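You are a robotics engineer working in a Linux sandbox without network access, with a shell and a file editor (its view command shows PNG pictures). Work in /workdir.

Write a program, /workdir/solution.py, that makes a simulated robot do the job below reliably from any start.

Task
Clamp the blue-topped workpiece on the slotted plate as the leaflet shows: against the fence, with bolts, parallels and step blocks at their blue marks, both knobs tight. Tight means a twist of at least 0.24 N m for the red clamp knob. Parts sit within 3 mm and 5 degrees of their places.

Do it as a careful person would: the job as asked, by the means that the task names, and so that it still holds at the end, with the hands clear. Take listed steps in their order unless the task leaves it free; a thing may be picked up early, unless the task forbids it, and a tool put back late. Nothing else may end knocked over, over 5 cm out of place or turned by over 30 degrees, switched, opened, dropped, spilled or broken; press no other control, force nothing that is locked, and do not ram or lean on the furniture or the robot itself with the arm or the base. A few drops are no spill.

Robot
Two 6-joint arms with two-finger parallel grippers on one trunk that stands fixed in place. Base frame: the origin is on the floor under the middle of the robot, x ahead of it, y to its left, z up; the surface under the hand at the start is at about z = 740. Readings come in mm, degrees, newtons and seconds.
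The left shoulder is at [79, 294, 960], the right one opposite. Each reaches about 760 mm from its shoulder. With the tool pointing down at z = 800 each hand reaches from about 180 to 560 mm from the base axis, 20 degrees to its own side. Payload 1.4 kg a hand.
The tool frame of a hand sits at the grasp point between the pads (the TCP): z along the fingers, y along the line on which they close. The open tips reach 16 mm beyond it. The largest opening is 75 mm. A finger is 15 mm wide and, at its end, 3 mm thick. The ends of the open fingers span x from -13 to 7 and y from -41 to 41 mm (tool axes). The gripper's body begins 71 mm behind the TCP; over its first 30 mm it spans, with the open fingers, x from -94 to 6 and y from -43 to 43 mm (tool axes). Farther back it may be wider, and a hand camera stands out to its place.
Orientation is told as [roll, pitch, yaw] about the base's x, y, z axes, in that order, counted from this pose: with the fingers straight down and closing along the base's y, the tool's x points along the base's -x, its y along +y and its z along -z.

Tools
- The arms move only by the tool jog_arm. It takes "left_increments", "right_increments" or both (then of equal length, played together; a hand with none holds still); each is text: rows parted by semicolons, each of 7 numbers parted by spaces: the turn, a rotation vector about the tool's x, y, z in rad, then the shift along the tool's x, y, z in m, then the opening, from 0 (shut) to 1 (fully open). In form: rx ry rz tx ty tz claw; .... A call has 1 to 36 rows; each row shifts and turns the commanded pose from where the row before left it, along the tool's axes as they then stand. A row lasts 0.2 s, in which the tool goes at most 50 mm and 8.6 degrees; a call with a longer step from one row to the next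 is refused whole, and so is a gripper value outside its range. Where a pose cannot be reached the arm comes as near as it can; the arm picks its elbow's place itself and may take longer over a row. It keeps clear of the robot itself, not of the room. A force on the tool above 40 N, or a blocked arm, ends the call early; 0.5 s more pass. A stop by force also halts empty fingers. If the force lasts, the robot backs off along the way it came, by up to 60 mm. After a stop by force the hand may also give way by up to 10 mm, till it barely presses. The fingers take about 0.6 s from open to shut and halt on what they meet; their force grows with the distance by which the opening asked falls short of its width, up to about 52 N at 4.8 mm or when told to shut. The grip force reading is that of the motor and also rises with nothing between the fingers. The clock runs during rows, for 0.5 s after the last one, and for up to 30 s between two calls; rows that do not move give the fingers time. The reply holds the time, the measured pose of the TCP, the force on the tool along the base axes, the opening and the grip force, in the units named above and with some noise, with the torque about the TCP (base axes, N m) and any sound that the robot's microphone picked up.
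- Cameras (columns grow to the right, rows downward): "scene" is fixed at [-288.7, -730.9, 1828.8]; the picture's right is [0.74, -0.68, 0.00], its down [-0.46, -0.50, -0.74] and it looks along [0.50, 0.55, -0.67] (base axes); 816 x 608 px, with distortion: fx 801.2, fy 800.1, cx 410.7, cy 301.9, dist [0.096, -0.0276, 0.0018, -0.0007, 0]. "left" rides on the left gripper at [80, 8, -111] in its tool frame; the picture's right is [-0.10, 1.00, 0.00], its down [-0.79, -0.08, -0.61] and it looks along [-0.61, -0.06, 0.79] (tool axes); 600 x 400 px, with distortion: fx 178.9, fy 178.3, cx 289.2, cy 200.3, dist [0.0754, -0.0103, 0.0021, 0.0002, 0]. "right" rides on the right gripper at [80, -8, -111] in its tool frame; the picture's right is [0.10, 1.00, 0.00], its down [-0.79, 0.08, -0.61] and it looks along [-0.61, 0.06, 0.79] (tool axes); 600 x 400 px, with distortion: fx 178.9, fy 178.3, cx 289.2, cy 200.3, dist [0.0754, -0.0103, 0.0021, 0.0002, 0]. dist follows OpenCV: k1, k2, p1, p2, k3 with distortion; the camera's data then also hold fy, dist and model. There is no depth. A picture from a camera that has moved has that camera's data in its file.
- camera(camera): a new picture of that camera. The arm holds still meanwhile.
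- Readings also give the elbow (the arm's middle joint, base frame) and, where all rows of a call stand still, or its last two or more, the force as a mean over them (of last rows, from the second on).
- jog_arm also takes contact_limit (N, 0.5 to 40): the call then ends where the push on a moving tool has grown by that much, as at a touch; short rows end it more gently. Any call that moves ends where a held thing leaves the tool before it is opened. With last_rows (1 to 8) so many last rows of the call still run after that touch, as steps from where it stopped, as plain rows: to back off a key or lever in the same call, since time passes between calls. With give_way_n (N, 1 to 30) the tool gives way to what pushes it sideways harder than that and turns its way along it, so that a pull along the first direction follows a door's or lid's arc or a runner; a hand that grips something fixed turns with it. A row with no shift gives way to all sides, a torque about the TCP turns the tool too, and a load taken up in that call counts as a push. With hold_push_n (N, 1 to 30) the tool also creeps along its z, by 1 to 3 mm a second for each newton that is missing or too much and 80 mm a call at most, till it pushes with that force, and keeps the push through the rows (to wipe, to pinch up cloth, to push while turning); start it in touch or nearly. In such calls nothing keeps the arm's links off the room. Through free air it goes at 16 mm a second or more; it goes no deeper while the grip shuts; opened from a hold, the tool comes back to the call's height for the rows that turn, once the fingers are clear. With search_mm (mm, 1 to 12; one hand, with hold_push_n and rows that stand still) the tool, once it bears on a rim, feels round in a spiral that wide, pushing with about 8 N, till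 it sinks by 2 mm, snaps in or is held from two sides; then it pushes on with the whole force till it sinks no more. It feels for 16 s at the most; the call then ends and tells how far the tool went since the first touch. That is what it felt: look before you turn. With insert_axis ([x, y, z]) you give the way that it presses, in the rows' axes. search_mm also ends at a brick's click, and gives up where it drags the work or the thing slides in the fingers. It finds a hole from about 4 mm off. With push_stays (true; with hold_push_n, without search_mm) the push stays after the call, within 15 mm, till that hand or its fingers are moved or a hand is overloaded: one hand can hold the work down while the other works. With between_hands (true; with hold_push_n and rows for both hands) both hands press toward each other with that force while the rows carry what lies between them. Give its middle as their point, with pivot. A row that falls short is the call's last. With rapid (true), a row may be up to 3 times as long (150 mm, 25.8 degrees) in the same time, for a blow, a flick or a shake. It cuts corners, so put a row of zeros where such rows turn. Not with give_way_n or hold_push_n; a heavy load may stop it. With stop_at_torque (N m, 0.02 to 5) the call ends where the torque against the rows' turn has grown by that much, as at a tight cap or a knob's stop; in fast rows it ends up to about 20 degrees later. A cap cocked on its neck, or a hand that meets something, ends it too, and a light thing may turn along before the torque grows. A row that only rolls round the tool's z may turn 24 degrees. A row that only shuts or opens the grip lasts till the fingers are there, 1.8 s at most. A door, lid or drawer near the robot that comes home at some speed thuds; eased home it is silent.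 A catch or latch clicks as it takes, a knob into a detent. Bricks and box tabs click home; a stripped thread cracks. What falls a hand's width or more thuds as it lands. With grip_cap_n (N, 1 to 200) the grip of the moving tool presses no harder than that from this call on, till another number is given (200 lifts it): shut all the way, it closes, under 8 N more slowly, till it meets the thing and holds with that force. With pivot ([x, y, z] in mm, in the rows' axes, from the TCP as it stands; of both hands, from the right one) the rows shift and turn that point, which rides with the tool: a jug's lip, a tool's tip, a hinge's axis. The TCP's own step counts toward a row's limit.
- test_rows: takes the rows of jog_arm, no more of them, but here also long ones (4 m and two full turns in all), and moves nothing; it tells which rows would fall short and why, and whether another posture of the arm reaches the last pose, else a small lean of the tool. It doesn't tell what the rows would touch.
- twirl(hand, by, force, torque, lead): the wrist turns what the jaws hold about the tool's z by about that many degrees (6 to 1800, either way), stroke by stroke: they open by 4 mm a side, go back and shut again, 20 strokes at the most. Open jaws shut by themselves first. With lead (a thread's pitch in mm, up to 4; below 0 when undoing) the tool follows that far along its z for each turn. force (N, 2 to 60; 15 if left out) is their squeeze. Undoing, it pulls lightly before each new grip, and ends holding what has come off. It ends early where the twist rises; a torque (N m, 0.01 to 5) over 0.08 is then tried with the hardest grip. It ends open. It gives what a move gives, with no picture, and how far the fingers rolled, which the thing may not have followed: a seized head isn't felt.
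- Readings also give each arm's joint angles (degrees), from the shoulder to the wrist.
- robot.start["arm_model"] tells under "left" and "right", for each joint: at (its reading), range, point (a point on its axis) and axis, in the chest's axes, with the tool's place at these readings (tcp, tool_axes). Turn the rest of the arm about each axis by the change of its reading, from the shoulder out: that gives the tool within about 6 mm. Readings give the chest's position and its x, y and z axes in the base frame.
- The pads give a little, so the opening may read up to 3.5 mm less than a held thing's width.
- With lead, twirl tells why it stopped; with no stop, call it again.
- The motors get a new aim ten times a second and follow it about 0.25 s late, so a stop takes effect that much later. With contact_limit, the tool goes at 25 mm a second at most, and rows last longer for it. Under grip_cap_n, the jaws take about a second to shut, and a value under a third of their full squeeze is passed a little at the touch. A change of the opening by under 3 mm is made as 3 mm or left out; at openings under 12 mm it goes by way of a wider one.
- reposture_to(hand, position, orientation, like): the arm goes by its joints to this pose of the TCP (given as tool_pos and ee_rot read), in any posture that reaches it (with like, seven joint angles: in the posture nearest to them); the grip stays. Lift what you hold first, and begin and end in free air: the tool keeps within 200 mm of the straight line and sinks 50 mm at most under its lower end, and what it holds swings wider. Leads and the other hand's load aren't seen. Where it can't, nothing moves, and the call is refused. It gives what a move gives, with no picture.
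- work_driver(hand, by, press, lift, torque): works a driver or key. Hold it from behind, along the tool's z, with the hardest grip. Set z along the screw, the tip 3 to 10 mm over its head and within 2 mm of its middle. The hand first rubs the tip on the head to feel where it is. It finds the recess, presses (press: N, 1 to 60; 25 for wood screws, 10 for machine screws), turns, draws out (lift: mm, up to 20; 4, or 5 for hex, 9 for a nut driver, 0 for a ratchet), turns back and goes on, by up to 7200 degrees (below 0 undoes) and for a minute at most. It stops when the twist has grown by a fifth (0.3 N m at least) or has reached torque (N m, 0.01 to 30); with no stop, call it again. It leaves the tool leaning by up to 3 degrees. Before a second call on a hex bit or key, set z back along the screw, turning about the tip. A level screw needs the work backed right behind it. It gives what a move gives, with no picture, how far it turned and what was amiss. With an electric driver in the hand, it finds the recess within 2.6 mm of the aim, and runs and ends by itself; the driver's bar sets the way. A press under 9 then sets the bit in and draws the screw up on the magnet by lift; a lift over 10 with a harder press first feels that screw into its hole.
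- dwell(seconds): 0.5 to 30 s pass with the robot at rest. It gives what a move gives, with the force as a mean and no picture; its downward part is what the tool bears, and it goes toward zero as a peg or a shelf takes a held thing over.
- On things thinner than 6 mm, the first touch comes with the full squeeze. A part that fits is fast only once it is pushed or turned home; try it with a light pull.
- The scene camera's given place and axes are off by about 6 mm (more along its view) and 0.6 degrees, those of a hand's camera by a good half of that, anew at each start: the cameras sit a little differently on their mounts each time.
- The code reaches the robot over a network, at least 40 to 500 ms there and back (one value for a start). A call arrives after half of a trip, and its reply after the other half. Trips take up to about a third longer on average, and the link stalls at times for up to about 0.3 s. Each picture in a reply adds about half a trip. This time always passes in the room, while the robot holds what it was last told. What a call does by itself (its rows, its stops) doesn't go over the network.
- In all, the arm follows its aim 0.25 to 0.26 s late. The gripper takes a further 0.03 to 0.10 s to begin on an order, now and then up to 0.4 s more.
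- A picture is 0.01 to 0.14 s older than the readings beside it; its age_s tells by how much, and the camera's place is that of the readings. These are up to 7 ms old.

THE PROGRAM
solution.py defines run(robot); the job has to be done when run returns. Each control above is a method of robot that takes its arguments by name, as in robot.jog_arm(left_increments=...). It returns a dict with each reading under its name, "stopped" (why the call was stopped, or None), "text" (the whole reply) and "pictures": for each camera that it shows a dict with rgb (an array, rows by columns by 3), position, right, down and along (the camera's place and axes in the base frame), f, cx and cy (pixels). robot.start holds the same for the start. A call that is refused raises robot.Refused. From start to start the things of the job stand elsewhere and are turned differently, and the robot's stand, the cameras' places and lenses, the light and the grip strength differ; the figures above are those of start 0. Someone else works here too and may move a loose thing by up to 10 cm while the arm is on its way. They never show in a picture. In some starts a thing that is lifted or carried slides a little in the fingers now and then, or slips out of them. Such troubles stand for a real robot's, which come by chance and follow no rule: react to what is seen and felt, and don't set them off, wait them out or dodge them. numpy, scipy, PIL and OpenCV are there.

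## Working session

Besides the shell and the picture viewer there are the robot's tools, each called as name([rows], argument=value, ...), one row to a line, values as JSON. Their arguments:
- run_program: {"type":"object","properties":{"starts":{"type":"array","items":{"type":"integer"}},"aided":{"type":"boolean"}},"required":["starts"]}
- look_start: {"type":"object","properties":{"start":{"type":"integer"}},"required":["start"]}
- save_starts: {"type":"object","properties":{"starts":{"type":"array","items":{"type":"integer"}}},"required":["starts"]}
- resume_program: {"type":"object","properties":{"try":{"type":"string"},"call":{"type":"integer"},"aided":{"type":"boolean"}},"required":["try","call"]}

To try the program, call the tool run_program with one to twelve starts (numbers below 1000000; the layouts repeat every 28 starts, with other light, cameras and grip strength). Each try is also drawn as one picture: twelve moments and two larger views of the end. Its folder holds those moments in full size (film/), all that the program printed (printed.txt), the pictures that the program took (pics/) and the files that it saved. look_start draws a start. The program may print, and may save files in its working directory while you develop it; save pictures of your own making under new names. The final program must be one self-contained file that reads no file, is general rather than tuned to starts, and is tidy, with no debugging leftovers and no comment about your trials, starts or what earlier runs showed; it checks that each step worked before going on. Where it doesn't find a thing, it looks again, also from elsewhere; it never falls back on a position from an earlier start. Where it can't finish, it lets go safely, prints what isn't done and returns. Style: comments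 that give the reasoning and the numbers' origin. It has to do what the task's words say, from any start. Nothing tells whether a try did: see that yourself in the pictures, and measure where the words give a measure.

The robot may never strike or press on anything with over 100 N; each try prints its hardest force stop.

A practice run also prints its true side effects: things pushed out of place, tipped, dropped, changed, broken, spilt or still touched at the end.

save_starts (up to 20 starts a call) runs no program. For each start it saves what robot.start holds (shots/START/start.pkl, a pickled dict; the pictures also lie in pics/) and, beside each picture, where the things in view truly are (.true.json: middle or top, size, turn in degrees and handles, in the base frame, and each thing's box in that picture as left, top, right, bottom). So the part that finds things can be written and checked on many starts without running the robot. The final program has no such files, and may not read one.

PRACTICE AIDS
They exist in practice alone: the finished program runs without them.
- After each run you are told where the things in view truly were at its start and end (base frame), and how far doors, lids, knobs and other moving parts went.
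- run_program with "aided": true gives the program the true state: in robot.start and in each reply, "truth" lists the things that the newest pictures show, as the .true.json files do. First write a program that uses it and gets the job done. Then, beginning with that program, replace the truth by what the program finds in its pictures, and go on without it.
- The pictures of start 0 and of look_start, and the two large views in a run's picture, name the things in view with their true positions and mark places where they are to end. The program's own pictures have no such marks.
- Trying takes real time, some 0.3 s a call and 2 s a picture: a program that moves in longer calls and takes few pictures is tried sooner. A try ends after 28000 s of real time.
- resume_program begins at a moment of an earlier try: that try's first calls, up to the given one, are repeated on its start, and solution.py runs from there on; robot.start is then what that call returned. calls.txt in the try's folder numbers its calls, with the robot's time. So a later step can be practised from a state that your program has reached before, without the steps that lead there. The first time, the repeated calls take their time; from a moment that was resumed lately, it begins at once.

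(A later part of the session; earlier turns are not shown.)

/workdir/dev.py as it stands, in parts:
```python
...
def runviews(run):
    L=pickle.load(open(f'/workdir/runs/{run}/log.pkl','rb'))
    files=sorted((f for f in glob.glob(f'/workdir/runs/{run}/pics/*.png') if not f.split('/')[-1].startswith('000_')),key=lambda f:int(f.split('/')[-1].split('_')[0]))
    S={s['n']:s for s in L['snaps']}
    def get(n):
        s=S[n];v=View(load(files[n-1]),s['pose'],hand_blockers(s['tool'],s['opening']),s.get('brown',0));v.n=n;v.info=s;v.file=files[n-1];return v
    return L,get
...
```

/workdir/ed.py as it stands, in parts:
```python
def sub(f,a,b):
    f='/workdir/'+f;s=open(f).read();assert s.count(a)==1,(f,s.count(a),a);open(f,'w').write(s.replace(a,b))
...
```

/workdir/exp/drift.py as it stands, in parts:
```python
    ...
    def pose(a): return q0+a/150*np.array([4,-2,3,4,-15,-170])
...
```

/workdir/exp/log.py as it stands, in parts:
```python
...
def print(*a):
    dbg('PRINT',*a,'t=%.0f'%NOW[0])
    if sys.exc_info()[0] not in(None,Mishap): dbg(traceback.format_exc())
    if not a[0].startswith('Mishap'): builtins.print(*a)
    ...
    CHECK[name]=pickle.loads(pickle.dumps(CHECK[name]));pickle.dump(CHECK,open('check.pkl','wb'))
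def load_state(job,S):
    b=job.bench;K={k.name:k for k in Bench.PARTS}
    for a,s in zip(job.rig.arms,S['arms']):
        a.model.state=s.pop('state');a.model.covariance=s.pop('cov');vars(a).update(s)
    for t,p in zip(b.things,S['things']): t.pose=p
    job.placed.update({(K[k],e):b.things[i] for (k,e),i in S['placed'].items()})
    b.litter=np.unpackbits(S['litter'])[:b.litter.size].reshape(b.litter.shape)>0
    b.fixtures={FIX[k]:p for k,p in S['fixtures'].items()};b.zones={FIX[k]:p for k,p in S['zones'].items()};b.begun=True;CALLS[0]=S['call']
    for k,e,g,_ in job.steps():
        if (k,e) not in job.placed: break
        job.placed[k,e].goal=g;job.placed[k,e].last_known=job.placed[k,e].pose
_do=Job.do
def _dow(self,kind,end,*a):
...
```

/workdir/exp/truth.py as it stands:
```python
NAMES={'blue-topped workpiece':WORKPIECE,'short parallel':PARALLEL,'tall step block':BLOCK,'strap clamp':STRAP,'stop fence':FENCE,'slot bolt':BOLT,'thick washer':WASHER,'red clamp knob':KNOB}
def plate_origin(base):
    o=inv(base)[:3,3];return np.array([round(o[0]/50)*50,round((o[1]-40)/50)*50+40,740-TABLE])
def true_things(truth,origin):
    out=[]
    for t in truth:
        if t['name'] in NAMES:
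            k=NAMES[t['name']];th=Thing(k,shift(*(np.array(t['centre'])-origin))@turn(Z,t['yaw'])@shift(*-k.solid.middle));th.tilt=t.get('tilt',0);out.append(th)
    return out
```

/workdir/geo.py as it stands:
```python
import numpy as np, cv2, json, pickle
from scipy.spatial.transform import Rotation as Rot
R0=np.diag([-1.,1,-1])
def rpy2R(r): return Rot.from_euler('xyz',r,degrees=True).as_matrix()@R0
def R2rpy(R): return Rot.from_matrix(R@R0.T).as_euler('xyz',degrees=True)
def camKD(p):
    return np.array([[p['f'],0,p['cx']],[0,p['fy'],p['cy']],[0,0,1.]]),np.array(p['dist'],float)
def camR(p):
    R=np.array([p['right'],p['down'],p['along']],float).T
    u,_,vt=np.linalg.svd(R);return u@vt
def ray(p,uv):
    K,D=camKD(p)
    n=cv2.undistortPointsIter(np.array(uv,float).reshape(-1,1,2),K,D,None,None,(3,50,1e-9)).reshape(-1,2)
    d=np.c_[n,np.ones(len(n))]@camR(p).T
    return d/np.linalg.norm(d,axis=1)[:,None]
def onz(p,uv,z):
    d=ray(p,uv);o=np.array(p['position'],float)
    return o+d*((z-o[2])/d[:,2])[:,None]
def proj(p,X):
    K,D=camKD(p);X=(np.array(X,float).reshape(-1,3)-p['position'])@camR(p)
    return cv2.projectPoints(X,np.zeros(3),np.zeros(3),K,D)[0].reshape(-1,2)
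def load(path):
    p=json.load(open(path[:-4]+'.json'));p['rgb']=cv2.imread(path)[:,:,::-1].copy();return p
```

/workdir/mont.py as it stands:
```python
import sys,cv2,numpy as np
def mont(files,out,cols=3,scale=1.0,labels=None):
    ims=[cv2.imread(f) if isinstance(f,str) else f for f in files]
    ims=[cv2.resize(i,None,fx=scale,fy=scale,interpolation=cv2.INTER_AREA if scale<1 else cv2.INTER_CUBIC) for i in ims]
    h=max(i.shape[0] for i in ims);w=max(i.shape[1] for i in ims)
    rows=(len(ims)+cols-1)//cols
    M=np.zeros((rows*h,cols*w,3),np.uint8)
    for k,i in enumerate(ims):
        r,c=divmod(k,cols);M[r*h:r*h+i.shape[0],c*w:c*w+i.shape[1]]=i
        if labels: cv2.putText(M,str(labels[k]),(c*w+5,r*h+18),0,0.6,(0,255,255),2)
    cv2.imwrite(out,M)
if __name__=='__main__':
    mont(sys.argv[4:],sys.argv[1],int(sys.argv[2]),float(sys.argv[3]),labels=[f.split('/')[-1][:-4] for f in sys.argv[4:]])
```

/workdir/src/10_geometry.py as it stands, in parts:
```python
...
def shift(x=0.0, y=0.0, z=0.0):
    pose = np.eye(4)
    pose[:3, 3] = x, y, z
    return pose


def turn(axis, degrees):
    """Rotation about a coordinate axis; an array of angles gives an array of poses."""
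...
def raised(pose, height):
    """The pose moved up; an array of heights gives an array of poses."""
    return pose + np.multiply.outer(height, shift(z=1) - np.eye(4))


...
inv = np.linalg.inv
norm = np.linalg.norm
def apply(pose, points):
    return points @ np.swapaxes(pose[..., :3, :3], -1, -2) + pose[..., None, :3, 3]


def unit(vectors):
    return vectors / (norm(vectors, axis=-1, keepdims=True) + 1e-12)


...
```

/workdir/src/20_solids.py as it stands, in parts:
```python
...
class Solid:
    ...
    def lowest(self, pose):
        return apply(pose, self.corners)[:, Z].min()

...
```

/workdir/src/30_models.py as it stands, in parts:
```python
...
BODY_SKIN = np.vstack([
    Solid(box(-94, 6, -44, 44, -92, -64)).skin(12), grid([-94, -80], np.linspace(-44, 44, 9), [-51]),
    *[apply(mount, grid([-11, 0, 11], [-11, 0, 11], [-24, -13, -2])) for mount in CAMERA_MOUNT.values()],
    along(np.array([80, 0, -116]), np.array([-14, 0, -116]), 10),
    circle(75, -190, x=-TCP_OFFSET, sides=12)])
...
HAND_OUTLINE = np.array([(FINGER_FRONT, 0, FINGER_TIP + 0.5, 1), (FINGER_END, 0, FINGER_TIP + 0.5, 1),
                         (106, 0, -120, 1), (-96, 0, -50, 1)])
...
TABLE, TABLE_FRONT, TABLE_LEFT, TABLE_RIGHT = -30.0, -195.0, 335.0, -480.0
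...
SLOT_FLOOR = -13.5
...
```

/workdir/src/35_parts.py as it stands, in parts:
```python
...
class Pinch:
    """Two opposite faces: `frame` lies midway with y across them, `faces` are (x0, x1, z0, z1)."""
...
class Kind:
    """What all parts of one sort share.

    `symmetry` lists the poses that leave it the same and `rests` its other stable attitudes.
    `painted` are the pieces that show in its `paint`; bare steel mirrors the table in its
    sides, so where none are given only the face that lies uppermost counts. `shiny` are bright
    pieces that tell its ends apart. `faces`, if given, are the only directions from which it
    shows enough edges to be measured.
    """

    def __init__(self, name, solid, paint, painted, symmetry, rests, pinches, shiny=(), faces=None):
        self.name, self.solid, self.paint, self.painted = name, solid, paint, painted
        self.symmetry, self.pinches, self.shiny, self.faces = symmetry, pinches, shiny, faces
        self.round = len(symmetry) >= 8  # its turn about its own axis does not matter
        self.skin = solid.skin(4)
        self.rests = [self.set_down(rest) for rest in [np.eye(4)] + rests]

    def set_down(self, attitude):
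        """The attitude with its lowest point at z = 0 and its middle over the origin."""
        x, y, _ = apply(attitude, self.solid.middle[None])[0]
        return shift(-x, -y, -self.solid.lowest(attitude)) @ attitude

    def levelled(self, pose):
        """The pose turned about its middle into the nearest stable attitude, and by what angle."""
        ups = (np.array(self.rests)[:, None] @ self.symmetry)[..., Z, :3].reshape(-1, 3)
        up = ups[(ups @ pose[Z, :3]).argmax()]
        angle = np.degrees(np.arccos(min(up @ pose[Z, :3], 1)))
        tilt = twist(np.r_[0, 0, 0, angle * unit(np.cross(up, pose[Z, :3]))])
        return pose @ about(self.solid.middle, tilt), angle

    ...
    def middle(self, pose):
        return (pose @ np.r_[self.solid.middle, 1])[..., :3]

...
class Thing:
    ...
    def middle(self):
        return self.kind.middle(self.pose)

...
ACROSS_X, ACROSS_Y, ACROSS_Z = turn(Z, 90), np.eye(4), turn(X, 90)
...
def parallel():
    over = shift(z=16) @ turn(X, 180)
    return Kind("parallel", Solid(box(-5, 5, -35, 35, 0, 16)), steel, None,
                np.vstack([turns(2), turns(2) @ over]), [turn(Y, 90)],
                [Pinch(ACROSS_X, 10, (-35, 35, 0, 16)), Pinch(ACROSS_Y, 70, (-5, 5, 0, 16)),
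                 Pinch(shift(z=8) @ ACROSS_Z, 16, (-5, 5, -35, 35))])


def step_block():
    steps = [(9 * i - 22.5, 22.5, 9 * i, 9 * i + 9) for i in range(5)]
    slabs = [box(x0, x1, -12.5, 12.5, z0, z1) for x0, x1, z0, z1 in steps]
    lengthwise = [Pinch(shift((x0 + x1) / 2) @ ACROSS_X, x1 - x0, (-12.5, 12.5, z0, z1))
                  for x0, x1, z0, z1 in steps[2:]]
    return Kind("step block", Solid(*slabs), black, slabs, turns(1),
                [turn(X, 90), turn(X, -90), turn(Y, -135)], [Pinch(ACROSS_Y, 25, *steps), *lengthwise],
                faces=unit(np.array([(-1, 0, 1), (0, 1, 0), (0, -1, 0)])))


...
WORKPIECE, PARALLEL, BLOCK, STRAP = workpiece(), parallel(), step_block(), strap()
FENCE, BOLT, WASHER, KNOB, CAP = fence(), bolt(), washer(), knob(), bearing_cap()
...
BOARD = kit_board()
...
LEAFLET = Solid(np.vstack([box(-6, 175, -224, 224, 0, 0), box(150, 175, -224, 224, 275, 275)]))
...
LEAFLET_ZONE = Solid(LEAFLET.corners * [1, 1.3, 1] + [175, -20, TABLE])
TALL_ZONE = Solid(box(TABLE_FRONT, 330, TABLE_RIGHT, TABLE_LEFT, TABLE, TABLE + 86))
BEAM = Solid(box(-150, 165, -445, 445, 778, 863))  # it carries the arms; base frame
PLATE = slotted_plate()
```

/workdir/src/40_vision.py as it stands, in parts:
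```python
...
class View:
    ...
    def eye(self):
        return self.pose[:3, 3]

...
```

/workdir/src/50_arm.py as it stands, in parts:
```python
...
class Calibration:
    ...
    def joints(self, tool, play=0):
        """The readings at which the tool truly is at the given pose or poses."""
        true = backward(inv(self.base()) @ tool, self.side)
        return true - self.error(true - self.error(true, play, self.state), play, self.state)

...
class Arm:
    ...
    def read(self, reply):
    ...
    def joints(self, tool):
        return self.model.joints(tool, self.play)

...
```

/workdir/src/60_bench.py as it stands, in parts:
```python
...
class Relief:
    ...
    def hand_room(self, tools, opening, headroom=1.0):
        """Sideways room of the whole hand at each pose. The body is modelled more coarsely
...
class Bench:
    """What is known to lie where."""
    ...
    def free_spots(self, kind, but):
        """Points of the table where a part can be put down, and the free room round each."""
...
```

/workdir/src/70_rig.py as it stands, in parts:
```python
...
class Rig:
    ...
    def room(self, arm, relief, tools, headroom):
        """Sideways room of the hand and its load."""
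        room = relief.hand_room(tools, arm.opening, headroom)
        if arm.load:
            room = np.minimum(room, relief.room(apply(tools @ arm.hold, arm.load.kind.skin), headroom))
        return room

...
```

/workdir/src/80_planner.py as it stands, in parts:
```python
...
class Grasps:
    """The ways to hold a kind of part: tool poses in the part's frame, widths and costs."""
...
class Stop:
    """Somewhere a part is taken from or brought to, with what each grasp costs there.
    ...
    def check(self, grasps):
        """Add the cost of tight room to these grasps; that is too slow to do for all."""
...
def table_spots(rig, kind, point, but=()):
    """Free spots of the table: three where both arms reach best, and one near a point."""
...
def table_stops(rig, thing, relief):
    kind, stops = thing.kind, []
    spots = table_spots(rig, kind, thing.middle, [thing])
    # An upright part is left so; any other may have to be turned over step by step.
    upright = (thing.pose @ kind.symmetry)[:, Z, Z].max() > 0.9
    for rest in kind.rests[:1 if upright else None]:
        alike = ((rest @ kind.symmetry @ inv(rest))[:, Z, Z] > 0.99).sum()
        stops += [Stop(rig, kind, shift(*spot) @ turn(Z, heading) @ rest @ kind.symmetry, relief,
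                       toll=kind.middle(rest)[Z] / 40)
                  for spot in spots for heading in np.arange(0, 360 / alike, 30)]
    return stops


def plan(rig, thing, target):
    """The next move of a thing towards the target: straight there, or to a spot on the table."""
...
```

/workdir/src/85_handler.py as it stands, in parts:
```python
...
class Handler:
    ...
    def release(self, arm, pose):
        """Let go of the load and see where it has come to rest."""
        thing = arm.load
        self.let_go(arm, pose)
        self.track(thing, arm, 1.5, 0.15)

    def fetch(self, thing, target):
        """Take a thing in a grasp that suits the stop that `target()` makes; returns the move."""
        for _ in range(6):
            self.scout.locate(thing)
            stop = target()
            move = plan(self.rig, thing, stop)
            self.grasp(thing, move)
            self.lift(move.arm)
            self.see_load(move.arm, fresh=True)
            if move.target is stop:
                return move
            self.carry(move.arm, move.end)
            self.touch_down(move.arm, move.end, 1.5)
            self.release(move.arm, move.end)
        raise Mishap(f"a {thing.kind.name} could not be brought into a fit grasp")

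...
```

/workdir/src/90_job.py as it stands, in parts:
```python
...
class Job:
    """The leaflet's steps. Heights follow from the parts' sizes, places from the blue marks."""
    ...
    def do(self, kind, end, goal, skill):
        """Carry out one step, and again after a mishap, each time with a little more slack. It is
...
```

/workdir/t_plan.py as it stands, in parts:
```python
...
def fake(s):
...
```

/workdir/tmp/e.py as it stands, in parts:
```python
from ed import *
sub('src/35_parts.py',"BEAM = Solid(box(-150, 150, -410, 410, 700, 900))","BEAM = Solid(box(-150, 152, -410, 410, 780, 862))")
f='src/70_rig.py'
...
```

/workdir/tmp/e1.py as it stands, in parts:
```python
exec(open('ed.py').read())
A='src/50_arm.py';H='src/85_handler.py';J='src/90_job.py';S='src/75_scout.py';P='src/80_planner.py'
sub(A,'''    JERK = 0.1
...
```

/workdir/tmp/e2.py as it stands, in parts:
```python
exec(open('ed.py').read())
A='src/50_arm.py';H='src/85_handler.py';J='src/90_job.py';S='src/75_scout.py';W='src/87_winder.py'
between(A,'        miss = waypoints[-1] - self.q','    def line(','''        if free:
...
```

```bash
cd /workdir && export OMP_NUM_THREADS=1 && cat > t_state.py <<'E'
from dev import *
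import types
src=open('/workdir/exp/log.py').read()
FIX=dict(plate=PLATE,board=BOARD,leaflet=LEAFLET,beam=BEAM,tall=TALL_ZONE,lz=LEAFLET_ZONE);CALLS=[0]
exec(src[src.index('def load_state'):src.index('_do=Job.do')])
def job_at(run,check,snap=None):
    d=pickle.load(open('/workdir/shots/0/start.pkl','rb'));job=Job(types.SimpleNamespace(start=d))
    load_state(job,pickle.load(open(f'/workdir/runs/{run}/check.pkl','rb'))[check])
    if snap:
        L,get=runviews(run)
        for t,(n,p) in zip(job.bench.things,get(snap).info['things']): t.pose=p
    return job
def tilt(t): return np.degrees(np.arccos(-t[...,2,2]))
E
cat > t_a.py <<'E'
from t_state import *
job=job_at('042_start110','parallel-1',80);rig=job.rig
t=min((t for t in job.bench.things if t.kind is PARALLEL),key=lambda t:t.middle[0]);print(t.middle,t.pose.round(2))
relief=job.bench.relief([t])
o=Stop(rig,PARALLEL,t.pose@PARALLEL.symmetry,relief);G=o.grasps
print('finite before check',[(w,np.isfinite(o.costs[:,:,G.widths==w]).sum()) for w in(10,16,70)])
c0=o.costs.copy();o.check(np.arange(len(G.costs)))
print('after',[(w,np.isfinite(o.costs[:,:,G.widths==w]).sum()) for w in(10,16,70)])
a,i,j=np.nonzero(np.isfinite(c0))
for k in np.argsort(c0[a,i,j])[::max(1,len(a)//12)]:
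    tl=o.poses[i[k]]@G.tools[j[k]];print(a[k],G.widths[j[k]],'c %.1f'%c0[a[k],i[k],j[k]],'tilt %.0f'%tilt(tl),tl[:3,3].round(),rig.arms[a[k]].joints(tl).round(),relief.hand_room(tl[None],min(G.widths[j[k]]+7,75),.7),relief.room(apply(tl[None],BODY_SKIN),3.7))
print([(u.kind.name,u.middle.round()) for u in job.bench.things if u.pose is not None and norm(u.middle-t.middle)<160])
E
python t_a.py; cat src/10_geometry.py | sed -n 60,124p
```

```text
[-116.18  132.94  -24.98] [[  -0.     -0.64    0.77 -122.32]
 [  -0.      0.77    0.64  127.82]
 [  -1.      0.     -0.    -24.97]
 [   0.      0.      0.      1.  ]]
finite before check [(10, np.int64(0)), (16, np.int64(660)), (70, np.int64(156))]
after [(10, np.int64(0)), (16, np.int64(252)), (70, np.int64(8))]
0 16 c 0.2 tilt 0 [-103.  117.  -10.] [ 48.  27. 126.  24.  88.  -2.] [1] [20]
0 16 c 0.2 tilt 8 [-115.  131.   -6.] [ 48.  29. 123.  32.  89.  -2.] [12] [20]
0 16 c 0.3 tilt 15 [-123.  141.  -10.] [ 48.  35. 119.  38.  89.  -2.] [8] [20]
1 16 c 0.5 tilt 23 [-98. 111. -10.] [ 61.  47.  89.  36.  67. -66.] [3] [8]
1 16 c 0.7 tilt 30 [-116.  133.  -11.] [ 62.  47.  90.  31.  60. -64.] [-2] [3]
1 16 c 0.8 tilt 8 [-101.  115.   -8.] [ 56.  48.  91.  40.  80. 108.] [-1] [8]
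1 16 c 0.9 tilt 15 [-113.  130.   -9.] [ 56.  48.  92.  36.  73. 108.] [3] [12]
1 16 c 1.0 tilt 38 [-98. 111. -11.] [ 55.  46.  96.  27.  52. -69.] [3] [8]
1 16 c 1.1 tilt 30 [-110.  125.   -8.] [ 51.  50.  97.  28.  58. 104.] [-6] [-1]
1 16 c 1.3 tilt 38 [-104.  118.  -11.] [ 47.  53.  98.  25.  50. 101.] [-6] [-1]
0 16 c 1.5 tilt 38 [-102.  115.   -7.] [49. 60. 84. 71. 89. -2.] [-6] [-1]
1 16 c 2.0 tilt 53 [-92. 104. -13.] [ 49.  47. 100.  22.  36. -74.] [-6] [-1]
[('bolt', array([ 0., 43., 25.])), ('parallel', array([-35., 238., -23.])), ('parallel', array([-116.,  133.,  -25.])), ('workpiece', array([-104.,  272.,  -19.]))]

def apply(pose, points):
    return points @ np.swapaxes(pose[..., :3, :3], -1, -2) + pose[..., None, :3, 3]


def unit(vectors):
    return vectors / (norm(vectors, axis=-1, keepdims=True) + 1e-12)


def grid(*axes):
    """All combinations of the given values, one to a row."""
    return np.stack(np.meshgrid(*axes, indexing="ij"), -1).reshape(-1, len(axes)).astype(float)


# ---------------------------------------------------------------- arm kinematics
# Link lengths and joint ranges are those of robot.start["arm_model"]. `side` is +1 for the
# left arm and -1 for its mirror image, the right one. The third of the seven joints in the
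# readings is a dummy and is left out.

SHOULDER = np.array([60.0, 300.0, 960.0])
UPPER_ARM, FOREARM, ELBOW_OFFSET, SHOULDER_OFFSET = 264.0, 245.0, 60.0, 20.0
WRIST, HAND, TCP_OFFSET = 73.9, 166.4, 44.0
JOINT_MIN = np.array([-148.0, -88.0, 15.0, -88.0, 2.0, -118.0])
JOINT_MAX = np.array([173.0, 118.0, 175.0, 88.0, 178.0, 118.0])
FINGERS_DOWN = turn(Y, 180)


def forward(q, side):
    """The tool's pose in the base frame for the joint angles q[..., 6]."""
    return (shift(*SHOULDER * [1, side, 1]) @ turn(Z, -side * q[..., 0]) @ shift(SHOULDER_OFFSET)
            @ turn(Y, q[..., 1]) @ shift(z=UPPER_ARM)
            @ turn(Y, q[..., 2]) @ shift(-ELBOW_OFFSET, 0, FOREARM)
            @ turn(Y, q[..., 3]) @ shift(z=WRIST)
            @ turn(X, -side * (q[..., 4] - 90)) @ turn(Z, -side * q[..., 5])
            @ shift(TCP_OFFSET, 0, HAND))


def backward(pose, side):
    """Joint angles (elbow up) for tool poses; NaN where the arm is too short."""
    wrist = (pose @ [-TCP_OFFSET, 0, -HAND, 1])[..., :3] - SHOULDER * [1, side, 1]
    azimuth = np.degrees(np.arctan2(wrist[..., 1], wrist[..., 0]))
    m = turn(Z, -azimuth) @ pose
    pitch = np.arctan2(m[..., 0, 2], m[..., 2, 2]) % (2 * np.pi)
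    out = np.hypot(wrist[..., 0], wrist[..., 1]) - SHOULDER_OFFSET - WRIST * np.sin(pitch)
    up = wrist[..., 2] - WRIST * np.cos(pitch)
    lower = np.hypot(FOREARM, ELBOW_OFFSET)
    cos = (out ** 2 + up ** 2 - UPPER_ARM ** 2 - lower ** 2) / (2 * UPPER_ARM * lower)
    bend = np.arccos(np.where(abs(cos) <= 1, cos, np.nan))
    lift = np.arctan2(out, up) - np.arctan2(lower * np.sin(bend), UPPER_ARM + lower * cos)
    elbow = bend + np.arctan2(ELBOW_OFFSET, FOREARM)
    rest = np.degrees([lift, elbow, pitch - lift - elbow,
                       np.pi / 2 + side * np.arcsin(m[..., 1, 2].clip(-1, 1)),
                       -side * np.arctan2(m[..., 1, 0], m[..., 1, 1])])
    return np.stack([-side * azimuth, *rest], -1)


def joint_room(q):
    """Degrees to the nearest joint limit; negative where the pose is out of reach."""
    return np.nan_to_num(np.minimum(q - JOINT_MIN, JOINT_MAX - q).min(-1), nan=-99.0)


def jacobian(function, x, step=1e-3):
    """Derivative of a pose by the numbers x, as twists in the pose's own axes."""
    home = inv(function(x))
    return untwist(np.array([home @ function(x + e) for e in np.eye(len(x)) * step])).T / step
```

```bash
cd /workdir && export OMP_NUM_THREADS=1 && cat > t_a.py <<'E'
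from t_state import *
job=job_at('042_start110','parallel-1',80);rig=job.rig
t=min((t for t in job.bench.things if t.kind is PARALLEL),key=lambda t:t.middle[0])
relief=job.bench.relief([t]);G=Grasps(PARALLEL)
S=table_stops(rig,t,relief);print(len(S),[s.round() for s in table_spots(rig,PARALLEL,t.middle,[t])])
for s in S: s.check(np.nonzero(G.widths==70)[0])
up=np.array([abs(s.poses[0][2,2])>.9 for s in S])
V=np.array([s.costs.min(1) for s in S])
U=V[up].min(0);D=V[~up].min(0)
print('w70 grasps',(G.widths==70).sum(),'upright ok',np.isfinite(U[:,G.widths==70]).sum(1),'lying ok',np.isfinite(D[:,G.widths==70]).sum(1),'both',np.isfinite((U+D)[:,G.widths==70]).sum(1))
lying=S[-1].poses
for j in np.nonzero(G.widths==70)[0]:
    a=tilt(PARALLEL.symmetry@G.tools[j]).min();b=tilt(lying@G.tools[j]).min()
    if 30<a<60 and j%2==0 and j<np.nonzero(G.widths==70)[0][0]+110:
        tl=min(lying@G.tools[j],key=tilt)
        print(j,'tilts %.0f %.0f cost %.1f'%(a,b,G.costs[j]),U[:,j].round(1),D[:,j].round(1),'low %.1f'%((tl[Z]@HAND_OUTLINE.T).min()-TABLE))
E
python t_a.py
```

```text
48 [array([-125.,   10.,  -30.]), array([125.,   0., -30.]), array([-125.,  -60.,  -30.]), array([-125.,  130.,  -30.])]
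w70 grasps 1190 upright ok [164 190] lying ok [168 184] both [0 0]
3284 tilts 38 52 cost 3.1 [inf inf] [inf 2.5] low 4.7
3286 tilts 38 52 cost 1.8 [inf inf] [inf 2.5] low 2.9
3288 tilts 38 52 cost 1.2 [inf inf] [inf 3.3] low 0.5
3290 tilts 38 52 cost 1.0 [inf inf] [inf inf] low -2.3
3292 tilts 38 52 cost 1.0 [inf inf] [inf inf] low -2.6
3294 tilts 38 52 cost 1.0 [inf inf] [inf inf] low -4.9
3296 tilts 38 52 cost 2.3 [inf inf] [inf 2.5] low 1.7
3298 tilts 38 52 cost 1.5 [inf inf] [inf inf] low -0.1
3300 tilts 38 52 cost 1.1 [inf inf] [inf inf] low -2.6
3302 tilts 38 52 cost 0.9 [inf inf] [inf inf] low -5.4
3304 tilts 38 52 cost 0.9 [inf inf] [inf inf] low -5.6
3306 tilts 38 52 cost 0.9 [inf inf] [inf inf] low -7.9
3308 tilts 38 52 cost 2.3 [inf inf] [inf inf] low -1.4
3310 tilts 38 52 cost 1.5 [inf inf] [inf inf] low -3.2
3312 tilts 38 52 cost 1.1 [inf inf] [inf inf] low -5.6
3314 tilts 38 52 cost 0.9 [inf inf] [inf inf] low -8.4
3316 tilts 38 52 cost 0.9 [inf inf] [inf inf] low -8.7
3318 tilts 38 52 cost 0.9 [inf inf] [inf inf] low -11.0
3320 tilts 45 45 cost 3.1 [inf inf] [1.8 1.8] low 5.3
3322 tilts 45 45 cost 1.8 [inf inf] [2. 2.] low 3.2
3324 tilts 45 45 cost 1.3 [inf inf] [2.2 2. ] low 0.4
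3326 tilts 45 45 cost 1.1 [inf inf] [inf inf] low -2.6
3328 tilts 45 45 cost 1.1 [inf inf] [inf inf] low -3.1
3330 tilts 45 45 cost 1.1 [inf inf] [inf inf] low -5.5
3332 tilts 45 45 cost 2.2 [inf inf] [2. 2.] low 2.4
```

```bash
cd /workdir && export OMP_NUM_THREADS=1 && cat > t_rests.py <<'E'
from t_plan import *
G=[(BOLT,shift(0,43,SLOT_FLOOR)@turn(Z,90)),(FENCE,shift(32,0,-10)@turn(Z,90)),(PARALLEL,shift(-11.5,20,0)@turn(Z,90)),(WORKPIECE,shift(0,0,16)@turn(Z,90))]
G+=[(k,shift(0,y,z)@turn(Z,90)) for k,y,z in((BLOCK,78.3,0),(STRAP,54.3,36),(KNOB,43,64))]
rng=np.random.default_rng(1)
only=[a for a in sys.argv[1:] if not a.isdigit()]
for s in [int(a) for a in sys.argv[1:] if a.isdigit()]:
  for k,g in G:
    if only and k.name[:4] not in only: continue
    for ri,rest in enumerate(k.rests):
      if ri==0 and k is not FENCE and k is not BOLT: continue
      out=[]
      for rep in range(2):
        rig=fake(s);t=[t for t in rig.bench.things if t.kind is k][rep%Bench.PARTS[k]];t.goal=g
        spots,room=rig.bench.free_spots(k,[t]);p=spots[norm(spots-t.middle,axis=1).argmin()]
        t.pose=shift(*p)@turn(Z,rng.uniform(0,360))@rest;txt=''
        for n in range(6):
            moves=[shift(y=d) for d in np.linspace(-118-g[1,3],0,4)[:-1]] if k is BOLT else []
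            target=Stop(rig,k,g@k.symmetry,rig.bench.relief([t]),moves,30,closing=Y if k is BOLT else None)
            try: m=plan(rig,t,target)
            except Mishap as e: txt+=' FAIL';break
            txt+=' %s%.0f[w%.0f %.0f>%.0f]'%(m.arm.name[0],m.cost,m.width,tilt(m.start@inv(m.hold)),tilt(m.end@inv(m.hold)))
            t.pose=k.levelled(m.end)[0];t.pose=raised(t.pose,k.solid.lowest(m.end)-k.solid.lowest(t.pose))
            if m.target is target: break
        else: txt+=' LOOP'
        out.append(txt)
      print(s,k.name,'rest',ri,'|'.join(out),flush=True)
E
(timeout 560 python t_rests.py 1 > tmp/r1.txt 2>&1 &) ; timeout 560 python t_rests.py 26 > tmp/r2.txt 2>&1; sleep 5; cat tmp/r1.txt tmp/r2.txt | cut -c1-220
```

```text
1 bolt rest 0  r6[w8 30>30] l2[w8 15>15]| r7[w8 38>38] l2[w8 15>15]
1 bolt rest 1  l10[w8 34>34] l6[w8 34>60]| r11[w8 49>45] l2[w8 15>15]
1 bolt rest 2  l10[w8 43>52] l2[w8 15>15]| r11[w8 43>52] l2[w8 15>15]
1 fence rest 0  r4[w56 30>30]| r4[w56 30>30]
1 fence rest 1  r10[w56 30>30] l6[w56 30>60]| r10[w56 30>30] r6[w56 30>60]
1 fence rest 2  r7[w14 45>45]| r7[w14 52>38] l1[w14 0>0]
1 fence rest 3  r13[w56 53>38] r8[w56 8>8] l6[w56 30>60]| r13[w56 53>38] r8[w56 8>8] l6[w56 30>60]
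1 parallel rest 1  l6[w70 52>38]| l7[w70 52>38]
1 workpiece rest 1  l6[w60 38>52]| l6[w60 38>52]
1 workpiece rest 2  l5[w50 45>45]| l5[w50 45>45]
1 workpiece rest 3  l11[w50 38>52] l6[w50 38>52]| l11[w50 38>52] l6[w50 38>52]
1 step block rest 1  FAIL| FAIL
1 step block rest 2  FAIL| FAIL
1 step block rest 3  FAIL| FAIL
1 strap rest 1  l14[w24 38>52] r7[w24 60>30] l2[w24 0>0]| l13[w24 45>45] r7[w24 60>30] l2[w24 0>0]
1 strap rest 2  l8[w70 30>60]| l9[w10 30>30] l6[w70 38>52]
1 strap rest 3  l15[w70 23>23] l12[w10 52>38] r6[w24 30>60]| l15[w70 23>23] l12[w10 52>38] r6[w24 30>60]
1 strap rest 4  l7[w24 60>30] l1[w24 0>0]| l9[w24 23>23] r5[w24 45>45]
1 knob rest 1  l10[w30 53>38] l6[w30 45>45]| r10[w30 53>38] l5[w30 53>38]
1 knob rest 2  l5[w30 52>38]| r5[w30 38>52]
1 knob rest 3  l3[w32 35>15]| r5[w30 4>45]
26 bolt rest 0  r1[w8 8>8]| r1[w8 0>0]
26 bolt rest 1  r11[w8 4>4] l9[w8 49>45] r1[w8 0>0]| r7[w8 34>60]
26 bolt rest 2  r10[w8 6>6] r9[w8 36>60] r2[w8 15>15]| r9[w8 43>52] r1[w8 8>8]
26 fence rest 0  r1[w14 0>0]| r1[w14 7>7]
26 fence rest 1  r8[w56 8>8] r6[w56 38>52]| r8[w56 8>8] r6[w56 38>52]
26 fence rest 2  r8[w14 8>8] r5[w14 45>45]| r7[w14 45>45] r2[w14 7>7]
26 fence rest 3  r14[w56 53>38] r10[w56 0>0] r7[w56 30>60]| r13[w14 38>52] l7[w14 60>30] r1[w14 0>0]
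26 parallel rest 1  l13[w16 15>15] r10[w16 15>15] r8[w70 52>38] r1[w10 7>7]| l9[w16 0>0] l8[w70 38>52]
26 workpiece rest 1  l6[w60 38>52]| l5[w60 38>52]
26 workpiece rest 2  l5[w50 45>45]| l8[w20 8>8] l5[w50 45>45]
26 workpiece rest 3  l12[w50 38>52] r5[w50 45>45]| l13[w60 38>52] r7[w60 52>38] r2[w50 7>7]
26 step block rest 1  l7[w27 30>60]| l7[w27 30>60]
26 step block rest 2  l9[w18 30>60] r2[w27 7>7]| FAIL
26 step block rest 3  FAIL| FAIL
26 strap rest 1  l14[w24 38>52] l7[w24 38>52] l1[w24 0>0]| l14[w24 45>45] r7[w24 60>30] r2[w24 0>0]
26 strap rest 2  l6[w70 38>52]| l10[w10 30>30] r7[w70 38>52]
26 strap rest 3  l14[w10 0>0] l12[w10 45>45] r5[w24 45>45]| l16[w10 30>60] r8[w24 52>38] r2[w24 0>0]
26 strap rest 4  l7[w24 52>38] l1[w24 0>0]| l9[w24 7>7] r6[w24 38>52]
26 knob rest 1  r12[w30 8>8] r10[w30 52>38] l5[w30 38>52]| r11[w30 38>52] l5[w30 45>45]
26 knob rest 2  r5[w30 15>26] l2[w30 34>15]| r5[w30 38>4] r2[w30 27>22]
26 knob rest 3  r4[w30 3>52]| r5[w32 21>21] r2[w30 27>22]
```

```bash
cd /workdir && export OMP_NUM_THREADS=1 && cat > t_a.py <<'E'
from t_plan import *
rig=fake(1);k=BLOCK;t=[t for t in rig.bench.things if t.kind is k][0]
G=Grasps(k);print([(w,(G.widths==w).sum()) for w in np.unique(G.widths)])
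for ri in(1,2,3):
    t.pose=shift(*t.middle[:2],TABLE)@turn(Z,40)@k.rests[ri]
    relief=rig.bench.relief([t]);o=Stop(rig,k,t.pose@k.symmetry,relief);o.check(np.arange(len(G.costs)))
    print(ri,t.middle.round(),'origin',[(w,np.isfinite(o.costs[:,:,G.widths==w]).sum()) for w in np.unique(G.widths)])
S=table_stops(rig,t,relief);n=len(S)//4
V=[]
for r in range(4):
    for s in S[r*n:(r+1)*n]: s.check(np.arange(len(G.costs)))
    V.append(np.min([s.costs.min(1) for s in S[r*n:(r+1)*n]],0))
for a in range(4): print(a,[[int(np.isfinite(V[a]+V[b])[:,G.widths==w].sum()) for w in np.unique(G.widths)] for b in range(4)])
E
python t_a.py
```

```text
[(np.float64(9.0), np.int64(132)), (np.float64(18.0), np.int64(140)), (np.float64(25.0), np.int64(3958)), (np.float64(27.0), np.int64(156))]
1 [219. 228. -18.] origin [(np.float64(9.0), np.int64(0)), (np.float64(18.0), np.int64(0)), (np.float64(25.0), np.int64(0)), (np.float64(27.0), np.int64(0))]
2 [219. 228. -18.] origin [(np.float64(9.0), np.int64(4)), (np.float64(18.0), np.int64(5)), (np.float64(25.0), np.int64(0)), (np.float64(27.0), np.int64(6))]
3 [219. 228. -24.] origin [(np.float64(9.0), np.int64(0)), (np.float64(18.0), np.int64(0)), (np.float64(25.0), np.int64(0)), (np.float64(27.0), np.int64(0))]
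0 [[220, 221, 1436, 222], [24, 22, 0, 20], [23, 20, 0, 21], [0, 0, 0, 0]]
1 [[24, 22, 0, 20], [43, 49, 0, 61], [0, 0, 0, 0], [0, 0, 0, 0]]
2 [[23, 20, 0, 21], [0, 0, 0, 0], [48, 52, 0, 68], [0, 0, 0, 0]]
3 [[0, 0, 0, 0], [0, 0, 0, 0], [0, 0, 0, 0], [0, 0, 1475, 0]]
```

```bash
cd /workdir && export OMP_NUM_THREADS=1 && python - <<'E'
from ed import *
sub('src/35_parts.py','''    shows enough edges to be measured.
    """

    def __init__(self, name, solid, paint, painted, symmetry, rests, pinches, shiny=(), faces=None):''','''    shows enough edges to be measured. From its `leans` it rights itself when it is let go.
    """

    def __init__(self, name, solid, paint, painted, symmetry, rests, pinches, shiny=(), faces=None,
                 leans=()):''')
sub('src/35_parts.py','''        self.rests = [self.set_down(rest) for rest in [np.eye(4)] + rests]
''','''        self.rests = [self.set_down(rest) for rest in [np.eye(4)] + rests]
        self.leans = [self.set_down(lean) for lean in leans]
''')
sub('src/35_parts.py','''                 Pinch(shift(z=8) @ ACROSS_Z, 16, (-5, 5, -35, 35))])''','''                 Pinch(shift(z=8) @ ACROSS_Z, 16, (-5, 5, -35, 35))], leans=[turn(Y, 18)])''')
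sub('src/35_parts.py','''                faces=unit(np.array([(-1, 0, 1), (0, 1, 0), (0, -1, 0)])))''','''                faces=unit(np.array([(-1, 0, 1), (0, 1, 0), (0, -1, 0)])),
                leans=[turn(X, 20), turn(X, -20), turn(Y, -45)])''')
sub('src/80_planner.py','''    # An upright part is left so; any other may have to be turned over step by step.
''','''    # An upright part is left so; any other may have to be turned over step by step. Near the
    # table the hand can swing through hardly 90 degrees, so a lean may have to do.
''')
sub('src/80_planner.py','''    for rest in kind.rests[:1 if upright else None]:''','''    for rest in kind.rests[:1] if upright else kind.rests + kind.leans:''')
sub('src/80_planner.py','''toll=kind.middle(rest)[Z] / 40)''','''toll=kind.middle(rest)[Z] / 40 + kind.levelled(rest)[1] / 20)''')
sub('src/85_handler.py','''            self.release(move.arm, move.end)
        raise''','''            level = thing.kind.levelled(move.end)[0]
            self.release(move.arm, raised(level, TABLE - thing.kind.solid.lowest(level)))
        raise''')
E
cat > t_a.py <<'E'
from t_state import *
job=job_at('042_start110','parallel-1',80);rig=job.rig
t=min((t for t in job.bench.things if t.kind is PARALLEL),key=lambda t:t.middle[0]);g=shift(-12.2,-20)@turn(Z,90);k=PARALLEL
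for n in range(5):
    t0=time.time();target=Stop(rig,k,g@k.symmetry,rig.bench.relief([t]),tilt=30);m=plan(rig,t,target)
    print(m.arm.name,'%.1f w%.0f %.0f>%.0f'%(m.cost,m.width,tilt(m.start@inv(m.hold)),tilt(m.end@inv(m.hold))),k.middle(m.end).round(),k.levelled(m.end)[1].round(),time.time()-t0)
    t.pose=k.levelled(m.end)[0];t.pose=raised(t.pose,TABLE-k.solid.lowest(t.pose))
    if m.target is target: break
E
python t_a.py; awk '/STEP step block 1/{f=1} f' runs/042_start121/dbg.txt | grep -vE "^     (load)|^    snap|   wind|MISHAP|sightings" | cut -c1-190 | head -90
```

```text
left 19.4 w16 8>8 [-125.  -60.  -25.] 0.0 3.9263830184936523
right 15.4 w70 45>27 [125. -70. -21.] 18.0 2.9002883434295654
right 3.7 w10 22>22 [-12. -20.   8.] 0.0 0.21062827110290527
STEP step block 1
  inspect step block (258.8 282.4 -30.1 yaw 54.5 tilt 0.1) err [-1.2  1.4  0.4] yaw -0 cpu 73
 pick step block left cost 11.6 w 27 tilt 60 q [-12.  82.  34.  10.  48. -24.] hold [ 19.  -9.  34. -91. -91.  52.] to (0.0 78.2 0.0 yaw 90.0 tilt 0.0)
     grip 43.0 -> 44.0
     sight c=0.55 s=0.62 n=140
   track step block (266.5 284.1 -30.3 yaw 54.8 tilt 0.1) moved [ 5.8 -5.2 -0.2 -0.  -0.   0.3] err [6.5 3.1 0.2] yaw -0
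  !! HALT the left arm was stopped (stopped in row 7 (left hand): the force on the tool passed its limit at 40 N (the readings are from after the stop); the commanded pose is now the measure
PRINT Mishap: the left arm was stopped (stopped in row 7 (left hand): the force on the tool passed its limit at 40 N (the readings are from after the stop); the commanded pose is now the mea
  inspect step block (259.8 281.7 -30.1 yaw 53.9 tilt 0.2) err [-0.3  0.8  0.4] yaw -1 cpu 76
 pick step block left cost 14.4 w 27 tilt 60 q [-12.  83.  31.  12.  48. -25.] hold [ 19.  -9.  34. -91. -91.  52.] to (0.0 78.2 0.0 yaw 90.0 tilt 0.0)
     grip 43.0 -> 44.0
     sight c=0.20 s=0.20 n=151
PRINT Mishap: a step block is not where it was expected. t=899
  inspect step block (259.7 281.6 -29.9 yaw 53.8 tilt 0.2) err [-0.3  0.7  0.6] yaw -1 cpu 79
 pick step block left cost 14.5 w 27 tilt 60 q [-12.  83.  31.  12.  48. -25.] hold [ 19.  -9.  34. -91. -91.  52.] to (0.0 78.2 0.0 yaw 90.0 tilt 0.0)
     grip 43.0 -> 44.0
     sight c=0.20 s=0.21 n=139
PRINT Mishap: a step block is not where it was expected. t=921
  !! HALT the left arm was stopped (stopped in row 4 (left hand): the force on the tool passed its limit at 40 N (the readings are from after the stop); the commanded pose is now the measure
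PRINT Mishap: the left arm was stopped (stopped in row 4 (left hand): the force on the tool passed its limit at 40 N (the readings are from after the stop); the commanded pose is now the mea
  !! HALT the left arm was stopped (stopped in row 7 (left hand): the force on the tool passed its limit at 40 N (the readings are from after the stop); the commanded pose is now the measure
PRINT Mishap: the left arm was stopped (stopped in row 7 (left hand): the force on the tool passed its limit at 40 N (the readings are from after the stop); the commanded pose is now the mea
  !! send left [ 0.02 -2.19  5.23 -3.01  0.    0.  ] [-11.82  78.69  26.89  32.29  48.11 -25.31] [] [-5.2, -1.4, -1.9] t=929
  inspect step block (259.7 281.8 -30.2 yaw 54.3 tilt 0.0) err [-0.3  0.8  0.3] yaw -1 cpu 82
 pick step block left cost 17.7 w 27 tilt 60 q [-12.  82.  32.  11.  48. -25.] hold [ 19.  -9.  34. -91. -91.  52.] to (0.0 78.2 0.0 yaw 90.0 tilt 0.0)
     grip 43.0 -> 44.0
     sight c=0.21 s=0.13 n=151
PRINT Mishap: a step block is not where it was expected. t=944
  inspect step block (259.5 281.7 -30.0 yaw 54.4 tilt 0.0) err [-0.5  0.7  0.5] yaw -1 cpu 85
 pick step block left cost 19.2 w 27 tilt 60 q [-12.  82.  33.  11.  48. -25.] hold [ 19.  -9.  34. -91. -91.  52.] to (0.0 78.2 0.0 yaw 90.0 tilt 0.0)
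     grip 43.0 -> 44.0
     sight c=0.22 s=0.21 n=139
   track step block (264.0 278.3 -29.7 yaw 54.5 tilt 0.1) moved [-0.2 -5.7  0.3  0.  -0.   0.1] err [ 4.  -2.7  0.8] yaw -0
     sight c=0.21 s=0.20 n=127
   track step block (261.1 280.8 -30.0 yaw 54.1 tilt 0.0) moved [ 0.4  3.8 -0.3 -0.   0.  -0.4] err [ 0.1 -0.2  0.5] yaw 3
     settle 2 [ 7.28  2.06  3.99  0.28 -2.32 -0.75] ()
     settle 5 [ 0.32 -0.96  0.07 -0.32 -0.8  -0.51] ()
     grip 0.0 -> 0.0
PRINT Mishap: the fingers missed a step block. t=979
     grip 10.0 -> 10.0
  inspect step block (263.4 280.8 -30.1 yaw 45.1 tilt 0.1) err [-0.6  1.7  0.4] yaw 0 cpu 89
 pick step block left cost 12.5 w 25 tilt 53 q [  4.  82.  31.  16. 117.  29.] hold [   4.    0.   30.   -0. -128.   -0.] to (-125.0 110.0 -30.0 yaw -90.0 tilt 0.0)
     grip 46.1 -> 45.9
     sight c=-0.09 s=0.01 n=107
PRINT Mishap: a step block is not where it was expected. t=997
  !! HALT the left arm was stopped (stopped in row 3 (left hand): the force on the tool passed its limit at 40 N (the readings are from after the stop); the commanded pose is now the measure
PRINT Mishap: the left arm was stopped (stopped in row 3 (left hand): the force on the tool passed its limit at 40 N (the readings are from after the stop); the commanded pose is now the mea
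  !! send left [ 0.08 -2.29  6.5  -3.83  0.06  0.06] [  4.17  78.03  27.9   30.18 116.71  29.01] [] [-1.0, 0.5, -1.7] t=1001
  inspect step block (263.0 282.0 -30.1 yaw 45.2 tilt 0.1) err [-1.   3.   0.4] yaw 0 cpu 92
 pick step block left cost 14.3 w 25 tilt 60 q [  3.  81.  34.   7. 119.  24.] hold [  40.    0.   22.   -0. -120.   -0.] to (-125.0 110.0 -30.0 yaw 30.0 tilt 0.0)
     grip 49.3 -> 48.9
  !! send left [-0.29 -2.04  4.28 -2.06 -0.74 -0.26] [  2.83  75.52  35.71  11.4  118.68  24.41] [] [-18.1, 1.6, 1.1] t=1014
     sight c=0.83 s=0.70 n=107
   track step block (271.3 280.5 -30.6 yaw 44.9 tilt 0.0) moved [ 4.8 -6.9 -0.5 -0.   0.1 -0.3] err [ 7.3  1.5 -0.1] yaw -0
PRINT Mishap: a pose is out of the left arm's reach. t=1015
PRINT Stopping: a step block could not be put in its place. t=1015
PRINT Not done: step block not placed, strap not placed, strap not placed, washer not placed, washer not placed, knob not placed, knob not placed. t=1025
```

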